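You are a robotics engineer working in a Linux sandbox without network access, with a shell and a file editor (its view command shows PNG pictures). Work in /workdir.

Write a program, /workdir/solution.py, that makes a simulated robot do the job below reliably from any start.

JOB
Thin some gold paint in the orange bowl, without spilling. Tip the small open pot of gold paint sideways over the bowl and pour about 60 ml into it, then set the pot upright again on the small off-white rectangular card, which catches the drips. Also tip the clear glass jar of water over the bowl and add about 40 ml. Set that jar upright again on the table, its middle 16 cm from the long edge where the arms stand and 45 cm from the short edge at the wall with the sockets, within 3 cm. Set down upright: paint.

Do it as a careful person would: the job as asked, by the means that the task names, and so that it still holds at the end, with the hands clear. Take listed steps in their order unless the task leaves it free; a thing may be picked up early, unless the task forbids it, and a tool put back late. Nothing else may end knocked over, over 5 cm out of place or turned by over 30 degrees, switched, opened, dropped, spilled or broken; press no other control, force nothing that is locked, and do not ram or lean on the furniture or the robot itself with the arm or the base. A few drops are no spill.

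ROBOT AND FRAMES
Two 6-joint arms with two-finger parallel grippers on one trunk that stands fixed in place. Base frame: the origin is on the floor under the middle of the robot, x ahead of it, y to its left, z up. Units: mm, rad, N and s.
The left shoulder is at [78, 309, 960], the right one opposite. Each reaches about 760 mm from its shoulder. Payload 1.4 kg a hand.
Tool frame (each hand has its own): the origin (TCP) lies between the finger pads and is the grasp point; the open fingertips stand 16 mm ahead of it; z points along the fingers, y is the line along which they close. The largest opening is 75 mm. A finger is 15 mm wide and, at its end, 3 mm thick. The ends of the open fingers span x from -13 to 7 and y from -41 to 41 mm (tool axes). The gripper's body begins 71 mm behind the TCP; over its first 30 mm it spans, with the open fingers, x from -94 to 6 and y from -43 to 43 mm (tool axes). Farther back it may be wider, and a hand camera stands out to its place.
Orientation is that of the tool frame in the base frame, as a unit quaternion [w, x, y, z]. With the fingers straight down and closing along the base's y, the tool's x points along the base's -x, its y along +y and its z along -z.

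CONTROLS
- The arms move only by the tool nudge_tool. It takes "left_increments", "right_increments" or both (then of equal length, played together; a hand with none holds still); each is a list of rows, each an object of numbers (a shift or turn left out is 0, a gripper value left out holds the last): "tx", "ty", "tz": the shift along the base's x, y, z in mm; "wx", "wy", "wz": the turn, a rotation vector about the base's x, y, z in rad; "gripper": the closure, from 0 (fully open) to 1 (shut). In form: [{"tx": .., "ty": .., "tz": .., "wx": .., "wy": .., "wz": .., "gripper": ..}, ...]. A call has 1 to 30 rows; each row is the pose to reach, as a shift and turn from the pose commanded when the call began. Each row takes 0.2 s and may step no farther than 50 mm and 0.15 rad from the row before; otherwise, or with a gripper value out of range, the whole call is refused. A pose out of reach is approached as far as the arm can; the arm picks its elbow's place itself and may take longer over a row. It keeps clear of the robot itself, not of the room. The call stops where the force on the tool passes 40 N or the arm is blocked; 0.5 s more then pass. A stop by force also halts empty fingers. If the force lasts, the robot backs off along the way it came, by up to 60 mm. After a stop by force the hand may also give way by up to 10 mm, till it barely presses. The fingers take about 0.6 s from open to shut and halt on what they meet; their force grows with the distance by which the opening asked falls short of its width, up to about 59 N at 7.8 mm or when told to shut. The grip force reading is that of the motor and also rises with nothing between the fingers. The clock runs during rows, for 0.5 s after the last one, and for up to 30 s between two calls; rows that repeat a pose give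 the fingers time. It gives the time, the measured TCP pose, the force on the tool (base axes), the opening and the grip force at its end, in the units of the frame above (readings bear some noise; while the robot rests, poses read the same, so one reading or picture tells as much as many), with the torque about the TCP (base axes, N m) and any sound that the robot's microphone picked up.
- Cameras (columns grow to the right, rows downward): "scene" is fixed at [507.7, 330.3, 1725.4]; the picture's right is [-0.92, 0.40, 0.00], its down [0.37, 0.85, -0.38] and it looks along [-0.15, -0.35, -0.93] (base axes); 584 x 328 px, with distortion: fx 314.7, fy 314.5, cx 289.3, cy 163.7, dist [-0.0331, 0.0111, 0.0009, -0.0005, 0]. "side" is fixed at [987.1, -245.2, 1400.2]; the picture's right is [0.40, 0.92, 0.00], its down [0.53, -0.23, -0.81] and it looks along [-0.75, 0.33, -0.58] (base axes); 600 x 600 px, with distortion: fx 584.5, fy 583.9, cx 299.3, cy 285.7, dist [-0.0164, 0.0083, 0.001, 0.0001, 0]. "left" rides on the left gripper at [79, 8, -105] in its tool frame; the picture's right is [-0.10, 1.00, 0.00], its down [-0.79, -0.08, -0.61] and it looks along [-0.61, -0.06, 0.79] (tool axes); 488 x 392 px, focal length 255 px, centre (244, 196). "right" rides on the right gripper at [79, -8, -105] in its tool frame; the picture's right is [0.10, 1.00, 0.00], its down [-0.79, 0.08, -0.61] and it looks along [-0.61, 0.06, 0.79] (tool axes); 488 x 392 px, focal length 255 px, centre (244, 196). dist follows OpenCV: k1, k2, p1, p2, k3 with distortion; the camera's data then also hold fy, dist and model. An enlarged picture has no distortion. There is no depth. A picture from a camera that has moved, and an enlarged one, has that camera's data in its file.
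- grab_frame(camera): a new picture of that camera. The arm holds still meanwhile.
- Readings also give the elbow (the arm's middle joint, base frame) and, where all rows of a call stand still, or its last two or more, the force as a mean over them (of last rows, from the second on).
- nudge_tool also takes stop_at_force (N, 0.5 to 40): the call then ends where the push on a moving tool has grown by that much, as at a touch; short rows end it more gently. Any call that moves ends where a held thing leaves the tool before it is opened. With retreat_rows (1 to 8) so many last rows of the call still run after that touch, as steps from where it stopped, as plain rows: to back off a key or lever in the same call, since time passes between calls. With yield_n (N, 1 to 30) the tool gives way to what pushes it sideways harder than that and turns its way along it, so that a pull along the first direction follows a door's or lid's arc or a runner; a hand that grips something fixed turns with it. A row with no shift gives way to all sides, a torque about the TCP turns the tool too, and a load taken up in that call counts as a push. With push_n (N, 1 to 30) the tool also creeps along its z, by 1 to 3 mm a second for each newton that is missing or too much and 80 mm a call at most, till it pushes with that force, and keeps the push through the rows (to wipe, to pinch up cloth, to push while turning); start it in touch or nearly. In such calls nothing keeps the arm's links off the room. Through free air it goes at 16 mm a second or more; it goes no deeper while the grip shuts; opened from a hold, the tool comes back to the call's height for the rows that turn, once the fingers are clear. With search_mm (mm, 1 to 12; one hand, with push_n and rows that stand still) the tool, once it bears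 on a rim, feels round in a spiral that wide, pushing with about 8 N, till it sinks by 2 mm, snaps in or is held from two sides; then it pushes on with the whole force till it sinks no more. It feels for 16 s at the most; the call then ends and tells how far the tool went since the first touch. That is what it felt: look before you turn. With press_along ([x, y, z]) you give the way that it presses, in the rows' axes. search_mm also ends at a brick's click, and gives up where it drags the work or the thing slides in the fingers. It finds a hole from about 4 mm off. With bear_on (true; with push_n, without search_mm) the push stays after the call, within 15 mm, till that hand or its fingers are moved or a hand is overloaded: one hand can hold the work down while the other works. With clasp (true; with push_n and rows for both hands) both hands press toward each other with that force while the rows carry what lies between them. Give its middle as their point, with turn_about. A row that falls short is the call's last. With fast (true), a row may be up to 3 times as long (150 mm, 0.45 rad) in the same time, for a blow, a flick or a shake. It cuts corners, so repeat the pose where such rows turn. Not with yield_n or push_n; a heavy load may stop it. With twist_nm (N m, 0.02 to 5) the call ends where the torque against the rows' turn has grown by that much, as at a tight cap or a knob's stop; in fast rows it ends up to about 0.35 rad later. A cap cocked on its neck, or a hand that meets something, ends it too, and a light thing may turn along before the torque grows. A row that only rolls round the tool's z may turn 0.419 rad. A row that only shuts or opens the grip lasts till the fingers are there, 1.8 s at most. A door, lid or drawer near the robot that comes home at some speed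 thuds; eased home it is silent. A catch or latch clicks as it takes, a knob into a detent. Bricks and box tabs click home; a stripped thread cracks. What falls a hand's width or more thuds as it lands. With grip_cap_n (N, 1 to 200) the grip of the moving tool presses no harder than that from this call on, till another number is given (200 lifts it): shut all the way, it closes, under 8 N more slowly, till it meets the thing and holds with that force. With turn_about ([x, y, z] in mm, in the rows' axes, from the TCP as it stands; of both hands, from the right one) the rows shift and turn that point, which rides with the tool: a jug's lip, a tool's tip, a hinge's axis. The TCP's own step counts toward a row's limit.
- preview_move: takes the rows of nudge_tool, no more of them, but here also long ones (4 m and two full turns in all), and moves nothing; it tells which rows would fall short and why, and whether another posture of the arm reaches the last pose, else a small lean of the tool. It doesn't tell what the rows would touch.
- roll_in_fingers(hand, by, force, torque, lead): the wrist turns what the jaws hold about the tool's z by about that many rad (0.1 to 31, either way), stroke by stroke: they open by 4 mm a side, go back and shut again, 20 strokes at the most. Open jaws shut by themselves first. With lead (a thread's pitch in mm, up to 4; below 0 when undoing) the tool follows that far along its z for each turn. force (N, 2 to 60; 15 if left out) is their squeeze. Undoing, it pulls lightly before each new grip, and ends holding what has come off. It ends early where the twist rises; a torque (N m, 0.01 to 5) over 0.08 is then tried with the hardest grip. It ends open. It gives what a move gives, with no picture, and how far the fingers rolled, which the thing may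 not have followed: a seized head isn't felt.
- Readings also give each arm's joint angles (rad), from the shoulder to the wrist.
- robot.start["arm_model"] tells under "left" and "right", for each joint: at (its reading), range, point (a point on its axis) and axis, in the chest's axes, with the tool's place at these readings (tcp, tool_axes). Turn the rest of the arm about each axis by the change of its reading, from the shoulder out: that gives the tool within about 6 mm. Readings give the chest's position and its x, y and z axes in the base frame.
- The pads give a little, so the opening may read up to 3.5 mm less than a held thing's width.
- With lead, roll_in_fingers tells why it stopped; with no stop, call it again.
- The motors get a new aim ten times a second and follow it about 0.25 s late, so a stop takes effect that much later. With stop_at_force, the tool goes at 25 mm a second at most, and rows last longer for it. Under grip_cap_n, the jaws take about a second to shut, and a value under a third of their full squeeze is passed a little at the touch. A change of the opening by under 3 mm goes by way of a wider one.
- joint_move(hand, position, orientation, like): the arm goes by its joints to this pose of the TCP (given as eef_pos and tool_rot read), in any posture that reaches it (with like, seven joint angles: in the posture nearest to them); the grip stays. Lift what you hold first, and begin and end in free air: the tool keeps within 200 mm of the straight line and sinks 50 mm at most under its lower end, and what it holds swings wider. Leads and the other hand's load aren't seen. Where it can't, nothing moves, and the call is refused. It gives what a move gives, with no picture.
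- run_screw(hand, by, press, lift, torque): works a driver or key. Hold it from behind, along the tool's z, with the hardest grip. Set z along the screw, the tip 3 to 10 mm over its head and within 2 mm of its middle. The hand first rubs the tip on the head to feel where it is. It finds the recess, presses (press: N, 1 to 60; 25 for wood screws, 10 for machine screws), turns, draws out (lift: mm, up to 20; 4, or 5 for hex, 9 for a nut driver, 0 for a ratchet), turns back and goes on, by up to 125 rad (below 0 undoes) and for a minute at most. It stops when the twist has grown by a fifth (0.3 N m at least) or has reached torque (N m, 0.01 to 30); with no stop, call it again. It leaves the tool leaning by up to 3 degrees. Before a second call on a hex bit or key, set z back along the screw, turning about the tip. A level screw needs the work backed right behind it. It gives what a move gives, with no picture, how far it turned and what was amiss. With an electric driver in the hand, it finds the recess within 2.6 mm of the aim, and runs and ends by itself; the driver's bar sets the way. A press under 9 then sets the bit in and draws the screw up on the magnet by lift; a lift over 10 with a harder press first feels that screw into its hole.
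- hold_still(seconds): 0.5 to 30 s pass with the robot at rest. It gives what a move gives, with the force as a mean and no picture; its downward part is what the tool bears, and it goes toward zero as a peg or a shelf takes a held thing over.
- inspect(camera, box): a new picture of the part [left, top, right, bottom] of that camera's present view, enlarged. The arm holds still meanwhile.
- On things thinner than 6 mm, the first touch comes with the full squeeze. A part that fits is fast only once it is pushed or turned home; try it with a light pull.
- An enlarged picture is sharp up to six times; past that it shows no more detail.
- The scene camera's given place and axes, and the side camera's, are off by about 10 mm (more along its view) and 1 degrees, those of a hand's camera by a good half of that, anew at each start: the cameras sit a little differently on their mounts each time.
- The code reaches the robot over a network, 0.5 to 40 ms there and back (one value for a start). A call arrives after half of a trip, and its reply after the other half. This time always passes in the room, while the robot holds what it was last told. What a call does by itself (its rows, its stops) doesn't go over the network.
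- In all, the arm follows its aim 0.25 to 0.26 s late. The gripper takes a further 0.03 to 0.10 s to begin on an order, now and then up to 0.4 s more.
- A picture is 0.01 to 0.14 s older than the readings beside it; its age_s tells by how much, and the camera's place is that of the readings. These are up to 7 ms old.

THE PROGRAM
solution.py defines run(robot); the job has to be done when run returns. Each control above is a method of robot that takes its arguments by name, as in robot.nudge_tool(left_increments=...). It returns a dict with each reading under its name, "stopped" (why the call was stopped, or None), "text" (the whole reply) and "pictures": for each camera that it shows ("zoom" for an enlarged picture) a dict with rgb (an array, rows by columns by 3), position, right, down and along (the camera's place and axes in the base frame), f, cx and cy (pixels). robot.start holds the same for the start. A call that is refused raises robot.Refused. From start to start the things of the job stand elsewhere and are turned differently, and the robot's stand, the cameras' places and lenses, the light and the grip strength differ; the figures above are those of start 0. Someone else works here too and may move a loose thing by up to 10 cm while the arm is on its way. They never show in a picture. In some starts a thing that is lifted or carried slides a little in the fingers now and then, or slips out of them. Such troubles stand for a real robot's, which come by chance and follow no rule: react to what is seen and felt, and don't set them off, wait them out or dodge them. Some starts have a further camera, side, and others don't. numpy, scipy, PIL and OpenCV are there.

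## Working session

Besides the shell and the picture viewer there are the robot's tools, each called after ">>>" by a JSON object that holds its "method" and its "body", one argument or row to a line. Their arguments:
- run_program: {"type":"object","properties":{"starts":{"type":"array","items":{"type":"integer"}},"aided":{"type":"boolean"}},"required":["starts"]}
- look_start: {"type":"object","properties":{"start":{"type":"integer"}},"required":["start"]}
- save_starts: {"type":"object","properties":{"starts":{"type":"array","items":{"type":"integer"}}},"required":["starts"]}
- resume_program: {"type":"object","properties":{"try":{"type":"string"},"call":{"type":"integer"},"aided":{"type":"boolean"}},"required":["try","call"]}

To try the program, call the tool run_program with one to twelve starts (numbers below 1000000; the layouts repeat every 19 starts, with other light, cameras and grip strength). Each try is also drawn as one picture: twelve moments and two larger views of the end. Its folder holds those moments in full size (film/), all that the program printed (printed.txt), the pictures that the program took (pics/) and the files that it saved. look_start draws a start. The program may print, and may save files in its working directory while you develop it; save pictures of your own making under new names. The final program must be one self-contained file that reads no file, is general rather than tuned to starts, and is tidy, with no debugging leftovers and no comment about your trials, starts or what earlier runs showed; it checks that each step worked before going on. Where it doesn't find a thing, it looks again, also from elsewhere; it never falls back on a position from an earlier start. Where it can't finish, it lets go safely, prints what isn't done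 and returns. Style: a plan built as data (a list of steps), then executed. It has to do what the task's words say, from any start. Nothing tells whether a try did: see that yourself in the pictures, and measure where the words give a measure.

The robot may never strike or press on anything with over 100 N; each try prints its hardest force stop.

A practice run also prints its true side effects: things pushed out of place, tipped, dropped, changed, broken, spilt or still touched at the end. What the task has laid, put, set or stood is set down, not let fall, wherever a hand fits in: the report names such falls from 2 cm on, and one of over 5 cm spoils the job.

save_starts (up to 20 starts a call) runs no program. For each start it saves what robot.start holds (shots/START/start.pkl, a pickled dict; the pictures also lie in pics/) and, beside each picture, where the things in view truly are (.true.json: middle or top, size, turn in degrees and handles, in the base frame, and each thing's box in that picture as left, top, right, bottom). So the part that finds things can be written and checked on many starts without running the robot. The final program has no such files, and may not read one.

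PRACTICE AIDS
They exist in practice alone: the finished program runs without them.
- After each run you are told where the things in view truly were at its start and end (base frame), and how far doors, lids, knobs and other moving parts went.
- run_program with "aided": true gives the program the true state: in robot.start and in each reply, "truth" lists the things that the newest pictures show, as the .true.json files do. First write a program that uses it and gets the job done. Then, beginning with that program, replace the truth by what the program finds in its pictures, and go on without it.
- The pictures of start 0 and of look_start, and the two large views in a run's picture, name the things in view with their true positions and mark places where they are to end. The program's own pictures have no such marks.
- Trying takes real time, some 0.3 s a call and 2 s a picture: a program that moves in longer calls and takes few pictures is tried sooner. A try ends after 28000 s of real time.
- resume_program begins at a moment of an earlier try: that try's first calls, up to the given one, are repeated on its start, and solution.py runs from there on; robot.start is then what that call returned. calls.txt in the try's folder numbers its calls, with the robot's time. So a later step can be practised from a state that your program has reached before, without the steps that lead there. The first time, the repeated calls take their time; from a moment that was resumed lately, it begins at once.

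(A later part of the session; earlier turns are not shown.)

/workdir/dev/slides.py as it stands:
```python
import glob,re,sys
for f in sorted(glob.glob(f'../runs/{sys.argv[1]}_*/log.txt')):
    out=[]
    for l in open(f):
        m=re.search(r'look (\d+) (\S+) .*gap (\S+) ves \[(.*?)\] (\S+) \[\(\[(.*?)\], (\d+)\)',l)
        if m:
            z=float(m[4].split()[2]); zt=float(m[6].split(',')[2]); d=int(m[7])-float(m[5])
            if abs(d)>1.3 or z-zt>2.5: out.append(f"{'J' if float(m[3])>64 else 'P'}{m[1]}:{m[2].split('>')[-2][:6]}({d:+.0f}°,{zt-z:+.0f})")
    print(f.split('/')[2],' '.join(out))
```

```bash
cd /workdir/dev; cat p5_job.py; cat d_log.py x_content.py
```

```text
# ---------------------------------------------------------------- the job

class Pouring(NamedTuple):
    """How a vessel is poured: its lip's radius and lead past the bowl's middle, and the tilt that gives the amount."""
    side: str
    vessel: Thing
    amount: float
    weights: tuple
    lip: float
    lead: float
    tilt: float
    ml_per_tilt: float
    rate: float
    hold: float


PAINT = Pouring("left", POT, 60, (3.2, 2.5), lip=21, lead=12, tilt=81.2 * DEG, ml_per_tilt=2.6 / DEG, rate=8 * DEG, hold=5)
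WATER = Pouring("right", JAR, 40, (3.0, 2.6), lip=32, lead=18, tilt=69.1 * DEG, ml_per_tilt=4.5 / DEG, rate=16 * DEG, hold=2)
JAR_SPOT = {"front": 160.0, "wall": 450.0}
LOOK_TILT, BRINK_TILT = 45 * DEG, 52 * DEG
SHORTFALL, TOP_UP_LEAD = 7.0, 27.0


class Job:
    """The steps of the job. Each checks its work and raises Trouble if it has not worked."""

    def __init__(self, robot):
        self.robot = robot
        self.calibration = Calibration()
        self.arms = {side: Arm(robot, side, self.calibration) for side in ("left", "right")}
        self.room = Room()
        self.table = None
        self.lean = np.zeros(6)
        self.doubted = {}
        self.taken_from = {}
        self.level_before = {}
        self.reached = {}

    # looking

    def travel(self, arm, goal):
        arm.follow(self.room.route(arm, goal))

    def park(self, arm):
        azimuth = {"left": 50, "right": -35}[arm.side] * DEG
        if arm.load is None:
            goal = Pose(at_height(arm.foot + 265 * heading(azimuth), 270), hand_axes(azimuth, 15 * DEG))
        else:
            goal = arm.holding(standing(arm.foot + 380 * heading(azimuth / 3), azimuth / 3, 150))
        if np.linalg.norm(goal.p - arm.pose.p) > 30:
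            self.travel(arm, goal)

    def scene(self):
        """A sharp top view from the scene camera, with the arms out of the way."""
        for arm in self.arms.values():
            self.park(arm)
        whole = View(self.robot.grab_frame(camera="scene")["pictures"]["scene"])
        corners = [np.array([i, j]) * 0.324 * whole.size for i in range(3) for j in range(3)]
        boxes = [np.r_[corner, corner + 0.352 * whole.size].astype(int).tolist() for corner in corners]
        top = top_view(whole, [View(self.robot.inspect(camera="scene", box=box)["pictures"]["zoom"]) for box in boxes])
        return top.placed(top.pose.moved(self.lean))

    def look_down(self, arm, place):
        self.travel(arm, self.room.overlook(arm, place))
        return arm.look(self.table)

    def note(self, view, things):
        """Enter those of the things that the view shows anywhere on the table."""
        for thing in things:
            found = search(view, thing, self.room.spots())
            if found is not None:
                self.room.places[thing] = found

    def hunt(self, thing):
        """Look for a thing that is not where it was: from above, then along the table with the free hands."""
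        held = [arm.load.thing for arm in self.arms.values() if arm.load is not None]
        top = self.scene()
        self.room.places.pop(thing, None)
        self.note(top, [other for other in THINGS if other not in held])
        front = self.room.front
        along = np.cross(UP, front.inward)
        for arm in self.arms.values():
            for aside in (-200, 0, 200):
                if thing not in self.room.places and arm.load is None:
                    reach = (arm.foot - front.point) @ along + aside
                    self.note(self.look_down(arm, front.point + 130 * front.inward + reach * along), [thing])
            self.park(arm)
        if thing not in self.room.places:
            raise Trouble(f"the {thing.name} is nowhere to be seen")

    def spot(self, view, thing):
        """The thing's pose in the view, at its known place or within a push from there, or None."""
        before = self.room.places[thing]
        near = fit(view, thing.parts, before, on_table(thing), 21)
        if near.score > thing.proof and apart(near.pose.p, before.p) < 14:
            return near.pose
        return search(view, thing, self.room.spots(before.p, 140))

    def glimpse(self, view, thing):
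        """The thing's pose in a low view, or None if it seems to have been moved. Each place is doubted only once."""
        before = self.room.places[thing]
        near = fit(view, thing.parts, before, on_table(thing), 21)
        if near.score > 0.85 * thing.proof and apart(near.pose.p, before.p) < 14:
            return near.pose
        if thing in self.doubted and apart(self.doubted[thing].p, before.p) < 6:
            return before
        self.doubted[thing] = before
        return None

    def locate(self, arm, thing):
        """Hold the empty hand over the thing and fix its place. Gives the view."""
        for _ in range(4):
            if thing not in self.room.places:
                self.hunt(thing)
            place = self.room.places[thing].p
            view = self.look_down(arm, place)
            found = self.spot(view, thing)
            if found is None:
                self.hunt(thing)
                continue
            self.room.places[thing] = found
            if apart(found.p, place) < 45:
                return view
        raise Trouble(f"the {thing.name} does not stay where it is seen")

    def check_hold(self, arm):
        """Make sure of the held vessel and of how it sits. Gives the view past it."""
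        view = arm.look(self.table)
        if not arm.grips(arm.load.thing):
            raise Trouble(f"the {arm.load.thing.name} has slipped in the fingers")
        arm.look_at_load()
        return arm.past_load(view)

    # handling

    def tip(self, arm, pouring, stance, start, end, rate, weight=None, rise=0.0):
        count = max(2, int(np.ceil(abs(end - start) / rate / arm.ROW_TIME)))
        rows = zip(start + (end - start) * eased(count), np.linspace(0, rise, count + 1)[1:])
        arm.follow([self.room.tipped(arm, pouring, stance, tilt).shifted(lift * UP) for tilt, lift in rows], weight)

    def check_bowl(self, view):
        """Bring the bowl's place up to date. It must not have been moved."""
        found = self.spot(view, BOWL) or self.glimpse(view, BOWL)
        before = self.room.places.pop(BOWL)
        if found is not None:
            self.room.places[BOWL] = found
        if found is None or apart(found.p, before.p) > 14:
            raise Trouble("the bowl seems to have been moved")

    def gauge(self, arm):
        """The millilitres in the bowl, seen past the held vessel."""
        if BOWL not in self.room.places:
            self.hunt(BOWL)
        self.travel(arm, self.room.beside_bowl(arm))
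        view = self.check_hold(arm)
        self.check_bowl(view)
        return content(view, self.room.places[BOWL])

    def aim_at_bowl(self, arm, pouring):
        """Hold the vessel over the bowl, tipped as far as it stays dry. Gives the stance."""
        stance = self.room.stance(arm, pouring)
        self.travel(arm, self.room.tipped(arm, pouring, stance, 0))
        arm.make_up_lag(0.5)
        self.tip(arm, pouring, stance, 0, LOOK_TILT, 18 * DEG)
        self.check_bowl(self.check_hold(arm))
        return stance

    def let_flow(self, arm, pouring):
        """Tip over the bowl in one go, so that the stream leaves the lip cleanly, and back. Gives the hand's last pose."""
        stance = self.aim_at_bowl(arm, pouring)
        arm.make_up_lag(0.7)
        self.tip(arm, pouring, stance, LOOK_TILT, BRINK_TILT, 8 * DEG)
        asked = pouring.tilt + np.clip(BRINK_TILT - arm.held.tilt, -3 * DEG, 3 * DEG)
        self.tip(arm, pouring, stance, BRINK_TILT, asked, pouring.rate, pouring.weights[1])
        arm.wait(pouring.hold)
        farthest, self.reached[pouring.vessel] = arm.pose, arm.held.tilt
        self.tip(arm, pouring, stance, asked, LOOK_TILT, 23 * DEG, rise=25)
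        arm.wait(2)
        self.hold_upright(arm)
        arm.wait(3)
        return farthest

    def hold_upright(self, arm):
        arm.go(arm.holding(standing(arm.held.apply(GRASP.p), bearing(arm.held.R[:, 0]), CARRY_HEIGHT)), speed=60)

    def lower(self, arm, place, azimuth, floor):
        """Stand the held vessel on the place and take the hand away."""
        for height, lag_share in ((12, 0.3), (0, 0.6)):
            arm.make_up_lag(lag_share)
            arm.go(arm.holding(standing(place, azimuth, floor + height)), speed=25)
        self.release(arm)

    def release(self, arm):
        arm.bear(0.0)
        if arm.load is not None:
            self.room.places[arm.load.thing] = standing(arm.held.p, 0)
        arm.load = None
        arm.grip(0.0)
        arm.trim *= 0
        arm.go(backed(arm.pose, 75), speed=40)

    def jar_spot(self):
        edges = (self.room.front, JAR_SPOT["front"]), (self.room.wall, JAR_SPOT["wall"])
        return at_height(sum((edge.point @ edge.inward + distance * self.calibration.scale) * edge.inward
                             for edge, distance in edges), 0)

    # steps

    def survey(self):
        top = self.scene()
        lean = TableMap(top).lean([arm.first_view for arm in self.arms.values()])
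        self.lean = self.lean + lean
        top = top.placed(top.pose.moved(lean))
        self.table = TableMap(top)
        turns = np.arange(-12, 12.1, 0.5) * DEG
        self.room.front = table_edge(top, at_height((380, -100), 0), heading(0), 190, 900, turns)
        if self.room.front is None:
            raise Trouble("the table's long edge is not to be seen")
        self.note(top, THINGS)

    def find_wall(self):
        arm, front = self.arms["right"], self.room.front
        inward = np.cross(UP, front.inward)
        arm.look(self.table)
        seen = []
        for azimuth, back in ((-65, 90), (-50, 110), (-75, 50), (-40, 70)):
            beside = front.point + ((arm.foot - front.point) @ inward - back) * inward
            self.travel(arm, Pose(at_height(beside + 80 * front.inward, 235), hand_axes(azimuth * DEG, 25 * DEG)))
            edge = table_edge(arm.look(self.table), beside + 110 * front.inward - 300 * inward, inward, 220, 190, [0])
            if edge is not None:
                for other in seen:
                    if abs((edge.point - other.point) @ inward) < 18:
                        self.room.wall = Edge((edge.point + other.point) / 2, inward)
                        return self.park(arm)
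                seen.append(edge)
        raise Trouble("the table's short edge is not to be seen")

    def find_bowl(self, side):
        self.locate(self.arms[side], BOWL)

    def pick_up(self, pouring):
        arm, vessel = self.arms[pouring.side], pouring.vessel
        if arm.load is not None:
            return
        self.locate(arm, vessel)
        place = self.room.places[vessel].p
        azimuth = self.room.grasp_azimuth(arm, vessel, place, GRASP)
        across = np.cross(UP, heading(azimuth))
        self.travel(arm, backed(standing(place, azimuth) @ GRASP, 75))
        for distance, lag_share in ((50, 0.0), (28, 0.7), (0, 0.7)):
            found = self.glimpse(arm.look(self.table), vessel)
            if found is None:
                raise Trouble(f"the {vessel.name} seems to have been moved")
            place = place + 0.7 * np.clip((found.p - place) @ across, -4, 4) * across
            arm.make_up_lag(lag_share)
            arm.go(backed(standing(place, azimuth) @ GRASP, distance), speed=35)
        arm.grip(1.0)
        if not arm.grips(vessel):
            raise Trouble(f"the fingers have not closed on the {vessel.name}")
        local = arm.pose.inverse() @ standing(place, azimuth)
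        arm.load = Load(vessel, local.shifted([0, -local.apply(GRASP.p)[1], 0]))
        self.taken_from.setdefault(vessel, self.room.places.pop(vessel).p)
        self.check_hold(arm)
        arm.trim *= 0
        arm.bear(pouring.weights[vessel in self.reached])
        arm.go(arm.holding(standing(place, azimuth, CARRY_HEIGHT)), speed=60)
        self.check_hold(arm)

    def next_pour(self, pouring, poured):
        """The pour that is still due, or None. A top-up goes by the mean of what the level and the tilt so far tell."""
        if pouring.vessel not in self.reached:
            return pouring
        reached = self.reached[pouring.vessel]
        missing = (min(pouring.amount - poured, pouring.amount / 2) + (pouring.tilt - reached) * pouring.ml_per_tilt) / 2
        if missing > SHORTFALL:
            return pouring._replace(tilt=reached + missing / pouring.ml_per_tilt, lead=TOP_UP_LEAD)
        return None

    def pour(self, pouring):
        self.pick_up(pouring)
        arm, vessel = self.arms[pouring.side], pouring.vessel
        level = self.gauge(arm)
        poured = level - self.level_before.setdefault(vessel, level)
        for _ in range(3):
            due = self.next_pour(pouring, poured)
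            if due is None:
                break
            farthest = self.let_flow(arm, due)
            poured = self.gauge(arm) - self.level_before[vessel]
            self.reached[vessel] = (farthest @ arm.load.pose).tilt
        print(f"The bowl's level shows about {poured:.0f} ml from the {vessel.name}.")
        if poured < pouring.amount / 3:
            raise Trouble("too little has reached the bowl")

    def set_down(self, pouring, support):
        self.pick_up(pouring)
        arm, vessel = self.arms[pouring.side], pouring.vessel
        floor = 0 if support is None else support.height
        for _ in range(4):
            if support is not None and support not in self.room.places:
                self.hunt(support)
            place = self.jar_spot() if support is None else self.room.places[support].p
            azimuth = self.room.grasp_azimuth(arm, vessel, place, arm.load.pose.inverse())
            arm.trim *= 0
            if support is None:
                break
            self.travel(arm, arm.holding(standing(place - 65 * heading(azimuth), azimuth, CARRY_HEIGHT)))
            if self.glimpse(self.check_hold(arm), support) is not None:
                break
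            self.hunt(support)
        else:
            raise Trouble(f"the {support.name} does not stay where it is seen")
        self.travel(arm, arm.holding(standing(place, azimuth, floor + 30)))
        self.check_hold(arm)
        self.lower(arm, place, azimuth, floor)
        view = self.locate(arm, vessel)
        if support is not None:
            self.room.places[support] = self.spot(view, support) or self.room.places[support]
            place = self.room.places[support].p
        if apart(self.room.places[vessel].p, place) > 14:
            raise Trouble(f"the {vessel.name} does not stand on its place")

    def rest(self, side):
        self.park(self.arms[side])

    # when a step has not worked

    def put_back(self, arm):
        place = self.taken_from[arm.load.thing]
        azimuth = self.room.grasp_azimuth(arm, arm.load.thing, place, arm.load.pose.inverse())
        self.travel(arm, arm.holding(standing(place, azimuth, 30)))
        self.lower(arm, place, azimuth, 0)

    def recover(self):
        """Hold a vessel upright, or put it back if the hold is poor; open a low, empty hand and draw it back."""
        for arm in self.arms.values():
            arm.wait(0.5)
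            arm.trim *= 0
            if arm.load is not None and arm.read("finger_gap") > 25:
                self.hold_upright(arm)
                if not arm.grips(arm.load.thing):
                    self.put_back(arm)
            elif arm.load is not None or arm.pose.p[2] < TABLE_Z + 90:
                self.release(arm)

    def let_go(self):
        """Stand held vessels back where they were taken from, and take the hands away."""
        for arm in self.arms.values():
            if arm.load is not None:
                self.put_back(arm)
            self.park(arm)


PLAN = [
    ("look over the table", Job.survey),
    ("find the table's short edge", Job.find_wall),
    ("find the bowl for the paint", Job.find_bowl, "left"),
    ("pick up the paint pot", Job.pick_up, PAINT),
    ("pour 60 ml of paint into the bowl", Job.pour, PAINT),
    ("set the paint pot on the card", Job.set_down, PAINT, CARD),
    ("take the left hand away", Job.rest, "left"),
    ("find the bowl for the water", Job.find_bowl, "right"),
    ("pick up the water jar", Job.pick_up, WATER),
    ("pour 40 ml of water into the bowl", Job.pour, WATER),
    ("set the water jar on its spot", Job.set_down, WATER, None),
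    ("take the right hand away", Job.rest, "right"),
]
ATTEMPTS = 6


def attempt(job, name, step, *arguments):
    """Run a step. Tells whether it has worked."""
    try:
        step(job, *arguments)
        return True
    except (Trouble, job.robot.Refused) as trouble:
        print(f"Trouble in the step '{name}': {trouble}.")
        return False


def run(robot):
    job = Job(robot)
    for index, step in enumerate(PLAN):
        for _ in range(ATTEMPTS):
            if attempt(job, *step):
                break
            attempt(job, "recover", Job.recover)
        else:
            attempt(job, "let go", Job.let_go)
            print("Not done: " + "; ".join(name for name, *_ in PLAN[index:]) + ".")
            return
    print("Done.")


# ======== development logging (not part of the final program)
import pickle, time, traceback, sys
np.set_printoptions(precision=1,suppress=True,linewidth=200)
LOG=[]; MOVES=[]; OUT=open('log.txt','w'); T0=time.time(); CUR={}
def say(*a): print('%4d %5.1f'%(time.time()-T0,CUR.get('t',0)),*a,file=OUT,flush=True)
def keep(tag,view,a=None,**k):
    LOG.append(dict(tag=tag,t=CUR.get('t'),view=dict(vars(view),pose=tuple(view.pose),free=np.packbits(view.free)),tool=None if a is None else tuple(a.pose),
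        side=None if a is None else a.side,load=None if a is None or a.load is None else (a.load.thing.name,tuple(a.load.pose)),gap=None if a is None else a.read('finger_gap'),
        places={t.name:tuple(p) for t,p in CUR['job'].room.places.items()},truth=CUR.get('truth'),**k))
_print=print
def print(*a,**k):
    _print(*a,**k)
    if 'file' not in k: say('PRINT',*a)
class Spy:
    def __init__(s,r): s._r=r; s.start=r.start; s.Refused=r.Refused
    def __getattr__(s,n):
        f=getattr(s._r,n)
        def g(**k):
            r=f(**k); CUR['t']=r.get('time_s',CUR.get('t',0)); CUR['truth']=r.get('truth')
            if r.get('stopped'): say('STOPPED',n,r['stopped'],repr(r['text'][-400:]))
            if 'heard' in r['text'] or 'sound' in r['text']: say('SOUND',[l for l in r['text'].split('\n') if 'heard' in l or 'sound' in l])
            return r
        return g
def wrap(cls,name,after=None,before=None):
    f=getattr(cls,name)
    def g(self,*a,**k):
        if before: before(self,*a,**k)
        r=f(self,*a,**k)
        if after: after(self,r,*a,**k)
        return r
    setattr(cls,name,g)
def caller():
    return '>'.join(f.name for f in traceback.extract_stack() if hasattr(Job,f.name))
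def after_look(a,v,table):
    keep(caller(),v,a,n=a.placed_views); tr=[(t['centre'],t['tilt']) for t in (CUR.get('truth') or []) if a.load is not None and t['name']=={POT:'poster paint jar',JAR:'rinsing jar'}[a.load.thing]]
    ves='' if a.load is None else a.pose@a.load.pose
    say('look',len(LOG)-1,caller(),a.placed_views,a.knows_fingertips,'gap',a.read('finger_gap'),*([] if a.load is None else ['ves',ves.apply(a.load.thing.height/2*UP),round(np.arccos(min(1,ves.R[2,2]))/DEG,1),tr]))
def after_follow(a,r,path,weight=None):
    MOVES.append(dict(side=a.side,path=np.array(path),trim=a.trim.copy(),weight=a.weight,got=a.joints,sag=a.chain.sag(a.joints,1.0),force=a.read('force'),held=a.load is not None,who=caller()))
    e=a.chain.forward(a.target).offset_to(a.chain.forward(a.joints)); R=a.chain.forward(a.target).R
    say('  move',a.side[0],len(path),a.pose.p.round(),'err',e[:3],'lat %.1f'%(e[:3]@R[:,1]),e[3:]/DEG,'F',a.read('force'),a.read('finger_gap'))
wrap(Arm,'look',after_look); wrap(Arm,'follow_joints',after_follow)
wrap(Arm,'grip',lambda a,r,c:say('  grip',c,a.read('finger_gap'),a.read('grasp_force'),a.pose.p))
wrap(Job,'scene',lambda j,r:keep('top',r))
wrap(Job,'hunt',None,lambda j,t:say('HUNT',t.name))
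wrap(Job,'note',lambda j,r,v,t:say('note',{t.name:p.p[:2] for t,p in j.room.places.items()}))
_fit=fit
def fit(view,parts,pose,freedoms,reach):
    r=_fit(view,parts,pose,freedoms,reach); who=caller()
    if 'note' not in who: say('  fit',who.split('>')[-1],[t.name for t in THINGS if t.parts==parts],reach,r.pose.p-pose.p,round(float(r.score),2))
    return r
wrap(Job,'let_flow',lambda j,r,a,p:say('  POURED',p.vessel.name,'asked %.1f got %.1f'%(p.tilt/DEG,j.reached[p.vessel]/DEG)))
_slide=slide
def slide(view,hoop,held,pads):
    r=_slide(view,hoop,held,pads); d=held.inverse()@r; a=[a for a in CUR['job'].arms.values() if a.load][0]
    keep('rim',view,a,mount=tuple(a.mount)); say('  SLIDE drop %.1f turn %.1f'%(-(d.apply(pads)-pads)[2],-rotation_vector(d.R)[1]/DEG),'tilt %.1f'%((a.pose@r).tilt/DEG),'z %.1f'%(a.pose@r).apply(a.load.thing.height/2*UP)[2]); return r
wrap(Job,'recover',None,lambda j:say('RECOVER'))
wrap(Room,'grasp_azimuth',lambda r,az,a,v,p,g:say('  azimuth',round(az/DEG),'radial',round(bearing(p-a.foot)/DEG)))
wrap(Room,'stance',lambda r,s,a,*k:say('  stance',np.array(s)/DEG,'radial',round(bearing(r.places[BOWL].p-a.foot)/DEG)))
_init=Job.__init__
def init(self,robot): CUR['job']=self; _init(self,robot)
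Job.__init__=init
_run=run
def run(robot):
    try: _run(Spy(robot))
    except BaseException: say(traceback.format_exc()); print(traceback.format_exc()[-300:])
    finally:
        j=CUR['job']; say('END',None if j.room.wall is None else j.jar_spot(),'scale %.3f'%j.calibration.scale,j.lean/DEG,{t.name:p.p[:2] for t,p in j.room.places.items()})
        pickle.dump(LOG,open('log.pkl','wb')); pickle.dump(MOVES,open('moves.pkl','wb'))
_content=content
def content(view,bowl):
    r=_content(view,bowl); say('  CONTENT %.1f'%r); return r
```

>>> {"method": "run_program", "body": {
  "starts": [41,43,49,54,62,72],
  "aided": true
}}

```text
start 41: the program ran to its end; ended at 251 s after 114 calls; force stops 0; side effects: none; picture: runs/017_start41/film.png
truly, at the start (base frame, mm): poster paint jar middle [504.0, 88.0, 793.0], turned 29.0 degrees; bead bowl middle [514.0, -149.0, 775.0], turned 27.0 degrees; cardboard gift tag middle [543.0, 256.0, 751.0], turned 110.0 degrees; rinsing jar middle [382.0, -245.0, 795.0], turned -88.0 degrees; craft table front top [445.0, 20.0, 750.0], turned -90.0 degrees; lid middle [380.0, 170.0, 757.0], turned -90.0 degrees
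truly, at the end (base frame, mm): poster paint jar middle [540.0, 254.0, 795.0], turned 44.0 degrees; bead bowl middle [514.0, -149.0, 775.0], turned 27.0 degrees; cardboard gift tag middle [543.0, 256.0, 751.0], turned 110.0 degrees; rinsing jar middle [480.0, -273.0, 795.0], turned -94.0 degrees; craft table front top [445.0, 20.0, 750.0], turned -90.0 degrees
truly, parts that move: glue gun switch slides from 0 (shut) to 9 (open) mm: -0 at the start, -0 to -0 on the way, -0 at the end; socket switch turns from 0 (shut) to 16 (open) degrees: 0 at the start, 0 to 0 on the way, 0 at the end; glue gun trigger turns from 0 (shut) to 16 (open) degrees: -0 at the start, -0 to -0 on the way, -0 at the end; glue gun stand turns from 0 (shut) to 135 (open) degrees: -0 at the start, -0 to -0 on the way, -0 at the end
The bowl's level shows about 58 ml from the paint pot.
The bowl's level shows about 45 ml from the water jar.
Done.

start 43: the program ran to its end; ended at 323 s after 152 calls; force stops 0; side effects: none; picture: runs/017_start43/film.png
truly, at the start (base frame, mm): poster paint jar middle [450.0, 100.0, 793.0], turned -90.0 degrees; bead bowl middle [433.0, -28.0, 775.0], turned -59.0 degrees; cardboard gift tag middle [438.0, 299.0, 751.0], turned 66.0 degrees; rinsing jar middle [357.0, -315.0, 795.0], turned 80.0 degrees; craft table front top [395.0, 70.0, 750.0], turned -90.0 degrees; lid middle [330.0, 220.0, 757.0], turned -90.0 degrees; glue gun stand middle [643.0, -143.0, 766.0], turned to -0.0 degrees (shut 0.0, open 135.0); loaded glue stick middle [703.0, -237.0, 868.0], turned 124.0 degrees; glue gun middle [681.0, -204.0, 778.0], turned 124.0 degrees; plain cardboard petal middle [604.0, 575.0, 751.0], turned -76.0 degrees
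truly, at the end (base frame, mm): poster paint jar middle [439.0, 299.0, 795.0], turned -43.0 degrees; bead bowl middle [434.0, -27.0, 775.0], turned -59.0 degrees; cardboard gift tag middle [438.0, 299.0, 751.0], turned 66.0 degrees; rinsing jar middle [442.0, -232.0, 795.0], turned 62.0 degrees; craft table front top [395.0, 70.0, 750.0], turned -90.0 degrees; socket switch middle [602.0, -658.0, 920.0], turned to 0.0 degrees (shut 0.0, open 16.0); lid middle [330.0, 220.0, 757.0], turned -90.0 degrees
truly, parts that move: glue gun stand turns from 0 (shut) to 135 (open) degrees: -0 at the start, -0 to -0 on the way, -0 at the end; socket switch turns from 0 (shut) to 16 (open) degrees: 0 at the start, 0 to 0 on the way, 0 at the end; glue gun switch slides from 0 (shut) to 9 (open) mm: -0 at the start, -0 to -0 on the way, -0 at the end; glue gun trigger turns from 0 (shut) to 16 (open) degrees: -0 at the start, -0 to -0 on the way, -0 at the end
The bowl's level shows about 62 ml from the paint pot.
Trouble in the step 'pour 40 ml of water into the bowl': the right arm stopped short: stopped in row 10 (right hand): the held thing left the tool; the commanded pose is now the measured one.
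Trouble in the step 'pour 40 ml of water into the bowl': the bowl seems to have been moved.
The bowl's level shows about 36 ml from the water jar.
Done.

start 49: the program ran to its end; ended at 296 s after 128 calls; force stops 0; side effects: none; picture: runs/017_start49/film.png
truly, at the start (base frame, mm): poster paint jar middle [434.0, 92.0, 793.0], turned -142.0 degrees; bead bowl middle [482.0, -56.0, 775.0], turned 152.0 degrees; cardboard gift tag middle [429.0, 326.0, 751.0], turned -114.0 degrees; rinsing jar middle [326.0, -276.0, 795.0], turned -68.0 degrees; craft table front top [395.0, 70.0, 750.0], turned -90.0 degrees; lid middle [330.0, 220.0, 757.0], turned -90.0 degrees
truly, at the end (base frame, mm): poster paint jar middle [428.0, 324.0, 795.0], turned -103.0 degrees; bead bowl middle [482.0, -56.0, 775.0], turned 152.0 degrees; cardboard gift tag middle [429.0, 326.0, 751.0], turned -114.0 degrees; rinsing jar middle [431.0, -235.0, 795.0], turned -111.0 degrees; craft table front top [395.0, 70.0, 750.0], turned -90.0 degrees; lid middle [330.0, 220.0, 757.0], turned -90.0 degrees; socket switch middle [602.0, -658.0, 920.0], turned to 0.0 degrees (shut 0.0, open 16.0)
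truly, parts that move: socket switch turns from 0 (shut) to 16 (open) degrees: 0 at the start, 0 to 0 on the way, 0 at the end; glue gun switch slides from 0 (shut) to 9 (open) mm: -0 at the start, -0 to -0 on the way, -0 at the end; glue gun trigger turns from 0 (shut) to 16 (open) degrees: -0 at the start, -0 to -0 on the way, -0 at the end; glue gun stand turns from 0 (shut) to 135 (open) degrees: -0 at the start, -0 to -0 on the way, -0 at the end
The bowl's level shows about 62 ml from the paint pot.
The bowl's level shows about 50 ml from the water jar.
Done.

start 54: the program ran to its end; ended at 258 s after 114 calls; force stops 0; side effects: none; picture: runs/017_start54/film.png
truly, at the start (base frame, mm): poster paint jar middle [470.0, 69.0, 793.0], turned 108.0 degrees; bead bowl middle [570.0, -58.0, 775.0], turned 173.0 degrees; cardboard gift tag middle [522.0, 189.0, 751.0], turned -105.0 degrees; rinsing jar middle [388.0, -305.0, 795.0], turned -10.0 degrees; craft table front top [445.0, 70.0, 750.0], turned -90.0 degrees; lid middle [380.0, 220.0, 757.0], turned -90.0 degrees
truly, at the end (base frame, mm): poster paint jar middle [520.0, 189.0, 795.0], turned 122.0 degrees; bead bowl middle [570.0, -58.0, 775.0], turned 173.0 degrees; cardboard gift tag middle [522.0, 189.0, 751.0], turned -105.0 degrees; rinsing jar middle [478.0, -236.0, 795.0], turned 35.0 degrees; craft table front top [445.0, 70.0, 750.0], turned -90.0 degrees; lid middle [380.0, 220.0, 757.0], turned -90.0 degrees
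truly, parts that move: socket switch turns from 0 (shut) to 16 (open) degrees: 0 at the start, 0 to 0 on the way, 0 at the end; glue gun trigger turns from 0 (shut) to 16 (open) degrees: -0 at the start, -0 to -0 on the way, -0 at the end; glue gun stand turns from 0 (shut) to 135 (open) degrees: -0 at the start, -0 to -0 on the way, -0 at the end; glue gun switch slides from 0 (shut) to 9 (open) mm: -0 at the start, -0 to -0 on the way, -0 at the end
The bowl's level shows about 62 ml from the paint pot.
The bowl's level shows about 53 ml from the water jar.
Done.

start 62: the program ran to its end; ended at 245 s after 113 calls; force stops 0; side effects: none; picture: runs/017_start62/film.png
truly, at the start (base frame, mm): poster paint jar middle [450.0, 100.0, 793.0], turned -90.0 degrees; bead bowl middle [433.0, -28.0, 775.0], turned -59.0 degrees; cardboard gift tag middle [438.0, 299.0, 751.0], turned 66.0 degrees; rinsing jar middle [357.0, -315.0, 795.0], turned 80.0 degrees; craft table front top [395.0, 70.0, 750.0], turned -90.0 degrees; lid middle [330.0, 220.0, 757.0], turned -90.0 degrees; glue gun switch middle [675.0, -228.0, 839.0], slid to -0.0 (shut 0.0, open 9.0); glue gun stand middle [643.0, -143.0, 766.0], turned to -0.0 degrees (shut 0.0, open 135.0); plain cardboard petal middle [604.0, 575.0, 751.0], turned -76.0 degrees; loaded glue stick middle [703.0, -237.0, 868.0], turned 124.0 degrees
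truly, at the end (base frame, mm): poster paint jar middle [438.0, 298.0, 795.0], turned -39.0 degrees; bead bowl middle [433.0, -28.0, 775.0], turned -59.0 degrees; cardboard gift tag middle [439.0, 299.0, 751.0], turned 66.0 degrees; rinsing jar middle [430.0, -237.0, 795.0], turned 149.0 degrees; craft table front top [395.0, 70.0, 750.0], turned -90.0 degrees; socket switch middle [602.0, -658.0, 920.0], turned to 0.0 degrees (shut 0.0, open 16.0); lid middle [330.0, 220.0, 757.0], turned -90.0 degrees
truly, parts that move: glue gun switch slides from 0 (shut) to 9 (open) mm: -0 at the start, -0 to -0 on the way, -0 at the end; glue gun stand turns from 0 (shut) to 135 (open) degrees: -0 at the start, -0 to -0 on the way, -0 at the end; socket switch turns from 0 (shut) to 16 (open) degrees: 0 at the start, 0 to 0 on the way, 0 at the end; glue gun trigger turns from 0 (shut) to 16 (open) degrees: -0 at the start, -0 to -0 on the way, -0 at the end
The bowl's level shows about 65 ml from the paint pot.
The bowl's level shows about 46 ml from the water jar.
Done.

start 72: the program ran to its end; ended at 347 s after 166 calls; force stops 0; side effects: none; picture: runs/017_start72/film.png
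truly, at the start (base frame, mm): poster paint jar middle [512.0, 52.0, 793.0], turned -5.0 degrees; bead bowl middle [512.0, -87.0, 775.0], turned -69.0 degrees; cardboard gift tag middle [472.0, 263.0, 751.0], turned 0.0 degrees; rinsing jar middle [410.0, -266.0, 795.0], turned 162.0 degrees; craft table front top [445.0, 20.0, 750.0], turned -90.0 degrees; lid middle [380.0, 170.0, 757.0], turned -90.0 degrees
truly, at the end (base frame, mm): poster paint jar middle [473.0, 262.0, 795.0], turned 33.0 degrees; bead bowl middle [512.0, -87.0, 775.0], turned -69.0 degrees; cardboard gift tag middle [472.0, 263.0, 751.0], turned 0.0 degrees; rinsing jar middle [480.0, -273.0, 795.0], turned 133.0 degrees; craft table front top [445.0, 20.0, 750.0], turned -90.0 degrees; lid middle [380.0, 170.0, 757.0], turned -90.0 degrees
truly, parts that move: socket switch turns from 0 (shut) to 16 (open) degrees: 0 at the start, 0 to 0 on the way, 0 at the end; glue gun trigger turns from 0 (shut) to 16 (open) degrees: -0 at the start, -0 to -0 on the way, -0 at the end; glue gun stand turns from 0 (shut) to 135 (open) degrees: -0 at the start, -0 to -0 on the way, -0 at the end; glue gun switch slides from 0 (shut) to 9 (open) mm: -0 at the start, -0 to -0 on the way, -0 at the end
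Trouble in the step 'pick up the paint pot': the left arm stopped short: stopped in row 8 (left hand): the held thing left the tool; the commanded pose is now the measured one.
The bowl's level shows about 62 ml from the paint pot.
Trouble in the step 'pick up the water jar': the right arm stopped short: stopped in row 8 (right hand): the held thing left the tool; the commanded pose is now the measured one.
The bowl's level shows about 40 ml from the water jar.
Done.
```

```bash
cd /workdir; for s in 41 43 49 54 62 72; do echo == $s; grep -E "SLIDE|POURED|CONTENT|stance|PRINT|HUNT|STOPPED|SOUND" runs/017_start$s/log.txt | cut -c1-170; done; cd dev; python3 slides.py 017
```

```text
== 41
 212  81.3   SLIDE drop 0.6 turn 0.5 tilt 0.5 z 792.1
 228  86.6   SLIDE drop -0.0 turn 0.0 tilt 1.4 z 863.2
 239  90.4   SLIDE drop -0.0 turn 0.0 tilt 0.2 z 878.7
 239  90.4   CONTENT 0.0
 242  90.4   stance [-20.4  63. ] radial -44
 279 100.7   SLIDE drop -0.0 turn 0.0 tilt 43.5 z 871.8
 535 125.4   POURED paint pot asked 81.2 got 81.0
 556 128.5   SLIDE drop -0.0 turn 0.0 tilt 1.5 z 884.7
 556 128.5   CONTENT 57.6
 556 128.5 PRINT The bowl's level shows about 58 ml from the paint pot.
 580 133.8   SLIDE drop -0.2 turn 0.0 tilt 0.4 z 870.7
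 604 138.7   SLIDE drop -0.0 turn 0.0 tilt 0.3 z 827.7
 764 185.7   SLIDE drop -0.0 turn 0.0 tilt 0.0 z 795.0
 788 190.4   SLIDE drop -0.0 turn 0.0 tilt 1.5 z 868.1
 809 194.4   SLIDE drop 0.2 turn 0.5 tilt 0.9 z 872.2
 809 194.4   CONTENT 56.4
 809 194.4   stance [  5.8 -45. ] radial 18
 852 203.8   SLIDE drop -0.2 turn -0.5 tilt 43.7 z 879.7
 991 223.0   POURED water jar asked 69.1 got 68.9
1006 225.1   SLIDE drop 0.2 turn 0.0 tilt 2.3 z 865.6
1006 225.1   CONTENT 101.0
1006 225.1 PRINT The bowl's level shows about 45 ml from the water jar.
1025 231.6   SLIDE drop -0.0 turn 0.0 tilt 0.7 z 830.0
1065 250.9 PRINT Done.
== 43
 219  79.9   SLIDE drop -0.0 turn 0.0 tilt 0.0 z 793.0
 233  84.8   SLIDE drop -0.2 turn 0.0 tilt 1.3 z 866.4
 243  88.0   SLIDE drop 0.2 turn 0.0 tilt 0.4 z 874.8
 243  88.0   CONTENT 0.0
 243  88.0   stance [-66.2 -45. ] radial -42
 266  95.8   SLIDE drop -0.0 turn 0.0 tilt 43.4 z 875.2
 348 120.9   POURED paint pot asked 81.2 got 81.2
 363 123.3   SLIDE drop -0.0 turn 0.0 tilt 0.9 z 877.8
 363 123.3   CONTENT 62.3
 363 123.3 PRINT The bowl's level shows about 62 ml from the paint pot.
 381 128.6   SLIDE drop 2.2 turn 1.5 tilt 1.8 z 873.3
 398 134.0   SLIDE drop -0.0 turn -0.0 tilt 0.6 z 826.8
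 516 185.4   SLIDE drop -0.4 turn 0.0 tilt 0.0 z 795.5
 533 190.3   SLIDE drop 1.8 turn 3.5 tilt 2.9 z 867.1
 556 195.8 STOPPED nudge_tool stopped in row 10 (right hand): the held thing left the tool; the commanded pose is now the measured one "0.0\nright_grasp_force: 41.5\nrigh
 556 195.8 PRINT Trouble in the step 'pour 40 ml of water into the bowl': the right arm stopped short: stopped in row 10 (right hand): the held thing left the tool; the c
 632 225.0   SLIDE drop -1.8 turn -0.5 tilt 0.5 z 796.5
 648 229.8   SLIDE drop -0.0 turn -0.0 tilt 1.3 z 865.8
 661 234.1   SLIDE drop 0.2 turn -0.0 tilt 0.7 z 875.0
 662 234.1   CONTENT 62.3
 662 234.1   stance [47.8 45. ] radial 36
 697 242.0   SLIDE drop -0.0 turn -0.0 tilt 43.4 z 882.7
 853 260.7   POURED water jar asked 69.1 got 69.1
 866 262.7   SLIDE drop -0.6 turn -0.5 tilt 2.1 z 870.0
 866 262.7 PRINT Trouble in the step 'pour 40 ml of water into the bowl': the bowl seems to have been moved.
 875 267.4 HUNT bowl
 978 296.9   SLIDE drop -0.6 turn 0.0 tilt 0.6 z 875.8
 978 296.9   CONTENT 98.7
 978 296.9 PRINT The bowl's level shows about 36 ml from the water jar.
 994 303.0   SLIDE drop -4.4 turn -6.0 tilt 6.1 z 831.7
1034 323.2 PRINT Done.
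== 49
 262  84.5   SLIDE drop 1.6 turn 0.5 tilt 0.5 z 791.5
 278  89.5   SLIDE drop -0.0 turn -0.0 tilt 1.0 z 865.6
 287  93.0   SLIDE drop -0.0 turn -0.0 tilt 0.0 z 877.5
 287  93.0   CONTENT 0.0
 288  93.0   stance [-2.7 45. ] radial -39
 315 101.0   SLIDE drop 0.2 turn -0.0 tilt 43.4 z 877.8
 397 126.2   POURED paint pot asked 81.2 got 80.8
 413 128.7   SLIDE drop -0.2 turn -0.0 tilt 1.0 z 875.6
 413 128.7   CONTENT 62.3
 413 128.7 PRINT The bowl's level shows about 62 ml from the paint pot.
 440 137.3   SLIDE drop 0.8 turn 3.0 tilt 3.8 z 877.7
 443 137.3 HUNT card
 572 175.2   SLIDE drop -0.0 turn -0.0 tilt 0.3 z 874.1
 590 180.7   SLIDE drop -0.0 turn -0.0 tilt 0.7 z 826.2
 694 230.5   SLIDE drop 0.6 turn -0.0 tilt 0.0 z 794.4
 708 235.3   SLIDE drop -0.0 turn -0.0 tilt 1.0 z 869.9
 724 240.0   SLIDE drop 0.2 turn -0.0 tilt 0.9 z 873.5
 724 240.0   CONTENT 58.8
 725 240.0   stance [ 17.5 -45. ] radial 29
 760 248.3   SLIDE drop -0.2 turn 0.5 tilt 43.3 z 879.7
 913 267.7   POURED water jar asked 69.1 got 68.9
 928 269.7   SLIDE drop 1.2 turn 3.0 tilt 1.4 z 866.1
 928 269.7   CONTENT 108.9
 928 269.7 PRINT The bowl's level shows about 50 ml from the water jar.
 950 276.3   SLIDE drop -0.0 turn -0.0 tilt 0.2 z 829.4
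 980 295.5 PRINT Done.
== 54
 236  81.0   SLIDE drop 0.4 turn 0.5 tilt 0.5 z 792.6
 252  86.3   SLIDE drop -0.0 turn -0.0 tilt 0.9 z 864.7
 263  89.9   SLIDE drop -0.0 turn -0.0 tilt 0.7 z 879.9
 263  89.9   CONTENT 0.0
 264  89.9   stance [-81.8 -45. ] radial -34
 294 100.0   SLIDE drop -0.0 turn -0.0 tilt 43.7 z 867.6
 387 125.3   POURED paint pot asked 81.2 got 80.9
 402 127.6   SLIDE drop -0.0 turn -0.0 tilt 0.9 z 870.7
 402 127.6   CONTENT 62.3
 402 127.6 PRINT The bowl's level shows about 62 ml from the paint pot.
 424 134.0   SLIDE drop 1.6 turn 2.5 tilt 3.2 z 879.7
 442 139.3   SLIDE drop -0.4 turn 4.5 tilt 4.9 z 830.4
 557 190.6   SLIDE drop -0.6 turn -0.5 tilt 0.5 z 795.5
 573 195.8   SLIDE drop -0.0 turn -0.0 tilt 1.3 z 868.6
 588 200.5   SLIDE drop -0.0 turn 1.0 tilt 0.2 z 874.8
 588 200.5   CONTENT 57.6
 588 200.5   stance [61.1 45. ] radial 25
 617 210.9   SLIDE drop 1.8 turn 2.5 tilt 41.8 z 879.7
 826 229.9   POURED water jar asked 69.1 got 68.8
 857 232.0   SLIDE drop 0.4 turn 0.5 tilt 1.0 z 871.1
 857 232.0   CONTENT 110.9
 857 232.0 PRINT The bowl's level shows about 53 ml from the water jar.
 879 238.3   SLIDE drop -0.0 turn 0.0 tilt 0.2 z 829.3
 913 257.8 PRINT Done.
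== 62
 217  79.1   SLIDE drop -0.4 turn 0.5 tilt 0.5 z 793.4
 231  84.0   SLIDE drop -0.0 turn -0.0 tilt 1.0 z 865.6
 242  86.9   SLIDE drop -0.0 turn -0.0 tilt 0.2 z 876.3
 242  86.9   CONTENT 0.0
 243  86.9   stance [-65.8 -45. ] radial -42
 264  95.1   SLIDE drop -0.2 turn -0.0 tilt 43.4 z 874.7
 345 119.8   POURED paint pot asked 81.2 got 81.2
 359 122.2   SLIDE drop 0.2 turn -0.0 tilt 1.1 z 875.7
 359 122.2   CONTENT 64.6
 359 122.2 PRINT The bowl's level shows about 65 ml from the paint pot.
 379 127.4   SLIDE drop -0.2 turn -0.0 tilt 0.6 z 875.3
 395 131.6   SLIDE drop -0.0 turn -0.5 tilt 1.0 z 826.2
 513 182.4   SLIDE drop -0.6 turn 0.5 tilt 0.5 z 795.7
 528 187.5   SLIDE drop -0.0 turn -0.0 tilt 1.0 z 870.4
 543 192.1   SLIDE drop -0.2 turn -0.5 tilt 1.3 z 874.0
 543 192.1   CONTENT 58.8
 544 192.1   stance [47.4 45. ] radial 35
 588 202.2   SLIDE drop 0.2 turn 0.0 tilt 43.6 z 877.2
 749 221.0   POURED water jar asked 69.1 got 68.8
 763 222.9   SLIDE drop -0.0 turn 0.0 tilt 1.8 z 867.4
 764 222.9   CONTENT 104.9
 764 222.9 PRINT The bowl's level shows about 46 ml from the water jar.
 778 227.2   SLIDE drop -0.2 turn 0.0 tilt 1.4 z 820.0
 811 245.2 PRINT Done.
== 72
 230  82.4   SLIDE drop -1.0 turn 0.5 tilt 0.4 z 793.6
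 239  88.1 STOPPED nudge_tool stopped in row 8 (left hand): the held thing left the tool; the commanded pose is now the measured one ": 75.1\nright_grasp_force: 0.0\nrigh
 239  88.1 PRINT Trouble in the step 'pick up the paint pot': the left arm stopped short: stopped in row 8 (left hand): the held thing left the tool; the commanded pose i
 293 114.1   SLIDE drop -0.8 turn 0.5 tilt 0.5 z 793.7
 309 119.3   SLIDE drop -0.0 turn 0.0 tilt 1.3 z 863.6
 321 123.0   SLIDE drop -0.0 turn 0.0 tilt 0.2 z 878.6
 321 123.0   CONTENT 0.0
 321 123.0   stance [-3.9 45. ] radial -40
 357 131.4   SLIDE drop -0.0 turn 0.0 tilt 43.1 z 878.8
 645 156.8   POURED paint pot asked 81.2 got 80.9
 667 158.9   SLIDE drop -0.0 turn 0.0 tilt 1.3 z 873.9
 667 158.9   CONTENT 62.3
 667 158.9 PRINT The bowl's level shows about 62 ml from the paint pot.
 706 166.2   SLIDE drop -0.2 turn 0.0 tilt 0.2 z 874.2
 708 166.2 HUNT card
 863 200.4   SLIDE drop -0.0 turn 0.0 tilt 0.6 z 878.2
 882 205.3   SLIDE drop -0.2 turn 0.0 tilt 0.1 z 827.6
1002 252.1   SLIDE drop -0.4 turn -0.0 tilt 0.0 z 795.3
1018 257.9 STOPPED nudge_tool stopped in row 8 (right hand): the held thing left the tool; the commanded pose is now the measured one "0\nright_grasp_force: 42.0\nright_j
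1018 257.9 PRINT Trouble in the step 'pick up the water jar': the right arm stopped short: stopped in row 8 (right hand): the held thing left the tool; the commanded pose
1092 286.3   SLIDE drop -1.0 turn 0.0 tilt 0.0 z 796.0
1107 291.6   SLIDE drop -0.0 turn 0.0 tilt 1.5 z 867.7
1118 295.2   SLIDE drop -0.2 turn 0.0 tilt 0.7 z 875.0
1118 295.2   CONTENT 56.4
1119 295.2   stance [37.8 45. ] radial 26
1147 302.4   SLIDE drop -0.0 turn 0.0 tilt 44.0 z 879.3
1245 321.6   POURED water jar asked 69.1 got 68.9
1260 323.6   SLIDE drop 0.4 turn 1.5 tilt 0.4 z 864.3
1261 323.6   CONTENT 96.4
1261 323.6 PRINT The bowl's level shows about 40 ml from the water jar.
1275 327.9   SLIDE drop -0.2 turn -0.5 tilt 2.2 z 819.4
1313 346.9 PRINT Done.
017_start41 
017_start43 P19:set_do(+4°,-3) J31:pick_u(+2°,-3)
017_start49 P19:set_do(+2°,+2)
017_start54 P19:set_do(+2°,-1) P21:set_do(+2°,+0) J35:aim_at(-3°,-2)
017_start62 
017_start72 J52:gauge(-2°,-2)
```

View /workdir/runs/017_start43/film.png

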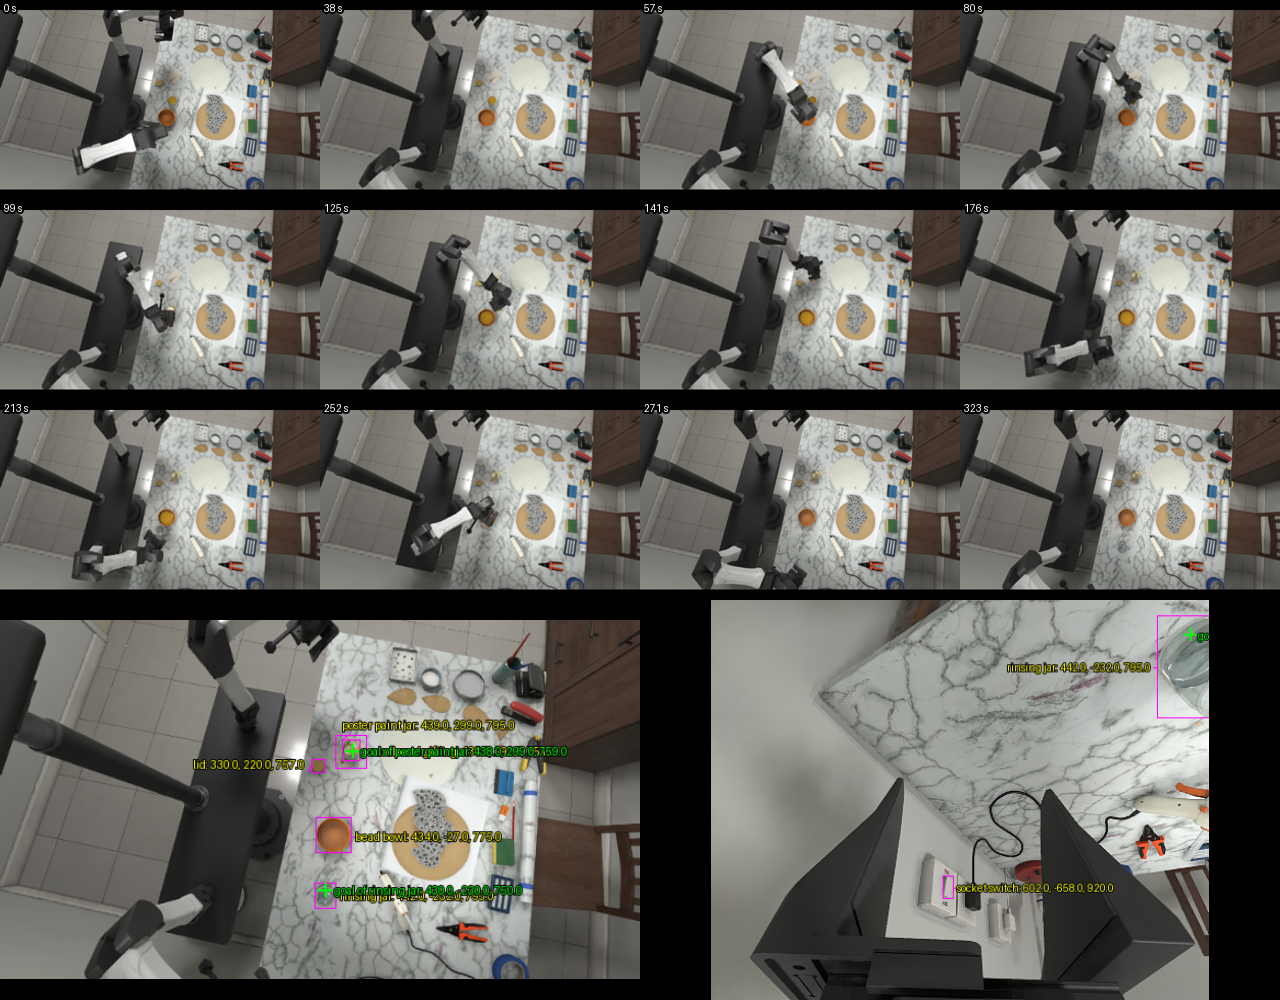

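```bash
cd /workdir/dev; cat t_jl.py; cat lg.py; cat slides.py; cat t_rim.py
```

```text
from lg import *
import sys
items=[]
for run in sys.argv[1:]:
    L=load(run)
    J=[i for i,l in enumerate(L) if l.get('tool') is not None and l['side']=='right' and l['load'] and l['tag']!='zoom']
    up=[i for i in J if (L[i]['tool']@Pose(*L[i]['load'][1])).R[2,2]>0.99]
    tilted=[i for i in J if i not in up]
    for i in (up[1],[k for k in up if k>tilted[0]][0]):
        l=L[i]; v=l['view']; held=l['tool']@Pose(*l['load'][1])
        s=fit(v,JAR.parts,held,np.c_[held.R.T[[0,2]],np.zeros((2,3))],9); held=s.pose
        heights=np.arange(95,-6,-0.25); eye=held.inverse().apply(v.pose.p)
        around=np.array([heading(bearing(eye)+t) for t in np.linspace(-72,72,130)*DEG])
        im=sample(v.rgb,v.project(held.apply(33*around+heights[:,None,None]*UP))).copy()
        for h in range(0,91,10): im[int((95-h)*4),:12]=(255,0,0); im[int((95-h)*4),-12:]=(255,0,0)
        items.append((f'{run[9:]} {i}',im))
sheet(items,12,130)
import pickle, numpy as np, cv2
from core import *
def mkview(d):
    v=View.__new__(View); v.__dict__.update(d); v.pose=Pose(*d['pose'])
    if v.free is None: v.free=np.ones(v.rgb.shape[:2],bool)
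    elif v.free.ndim==1: v.free=np.unpackbits(v.free)[:v.rgb.shape[0]*v.rgb.shape[1]].reshape(v.rgb.shape[:2])>0
    return v
def load(run):
    L=pickle.load(open(f'/workdir/runs/{run}/log.pkl','rb'))
    for l in L:
        if 'view' in l: l['view']=mkview(l['view'])
        if l.get('tool') is not None: l['tool']=Pose(*l['tool'])
    return L
def dots(im,uv,col=(255,0,0),r=12):
    for u,v in np.asarray(uv).reshape(-1,2):
        if abs(u)<5000 and abs(v)<5000: cv2.circle(im,(int(round(u*16)),int(round(v*16))),r,col,-1,cv2.LINE_AA,4)
def sheet(items,cols,w,out='/workdir/m.png'):
    ims=[]
    for t,im in items:
        im=cv2.resize(im,(w,int(im.shape[0]*w/im.shape[1])),interpolation=cv2.INTER_AREA if w<im.shape[1] else cv2.INTER_CUBIC)
        if im.ndim==2: im=np.repeat(im[...,None],3,-1)
        cv2.putText(im,str(t),(3,14),0,0.5,(255,0,255),1,cv2.LINE_AA); ims.append(im)
    rows=[]
    for i in range(0,len(ims),cols):
        r=ims[i:i+cols]; H=max(a.shape[0] for a in r); R=np.zeros((H,w*cols,3),np.uint8)
        for j,a in enumerate(r): R[:a.shape[0],j*w:(j+1)*w]=a
        rows.append(R)
    cv2.imwrite(out,np.vstack(rows)[...,::-1])
import glob,re,sys
for f in sorted(glob.glob(f'../runs/{sys.argv[1]}_*/log.txt')):
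    out=[]
    for l in open(f):
        m=re.search(r'look (\d+) (\S+) .*gap (\S+) ves \[(.*?)\] (\S+) \[\(\[(.*?)\], (\d+)\)',l)
        if m:
            z=float(m[4].split()[2]); zt=float(m[6].split(',')[2]); d=int(m[7])-float(m[5])
            if abs(d)>1.3 or z-zt>2.5: out.append(f"{'J' if float(m[3])>64 else 'P'}{m[1]}:{m[2].split('>')[-2][:6]}({d:+.0f}°,{zt-z:+.0f})")
    print(f.split('/')[2],' '.join(out))
from lg import *
import sys
items=[]
for a in sys.argv[1:]:
    run,side=a.split(':'); L=load(run)
    for i in [i for i,l in enumerate(L) if l['tag']=='rim' and l['side'][0]==side][:6]: items.append((f'{run[9:]} {i}',L[i]['view'].rgb.copy()))
sheet(items,6,290)
```

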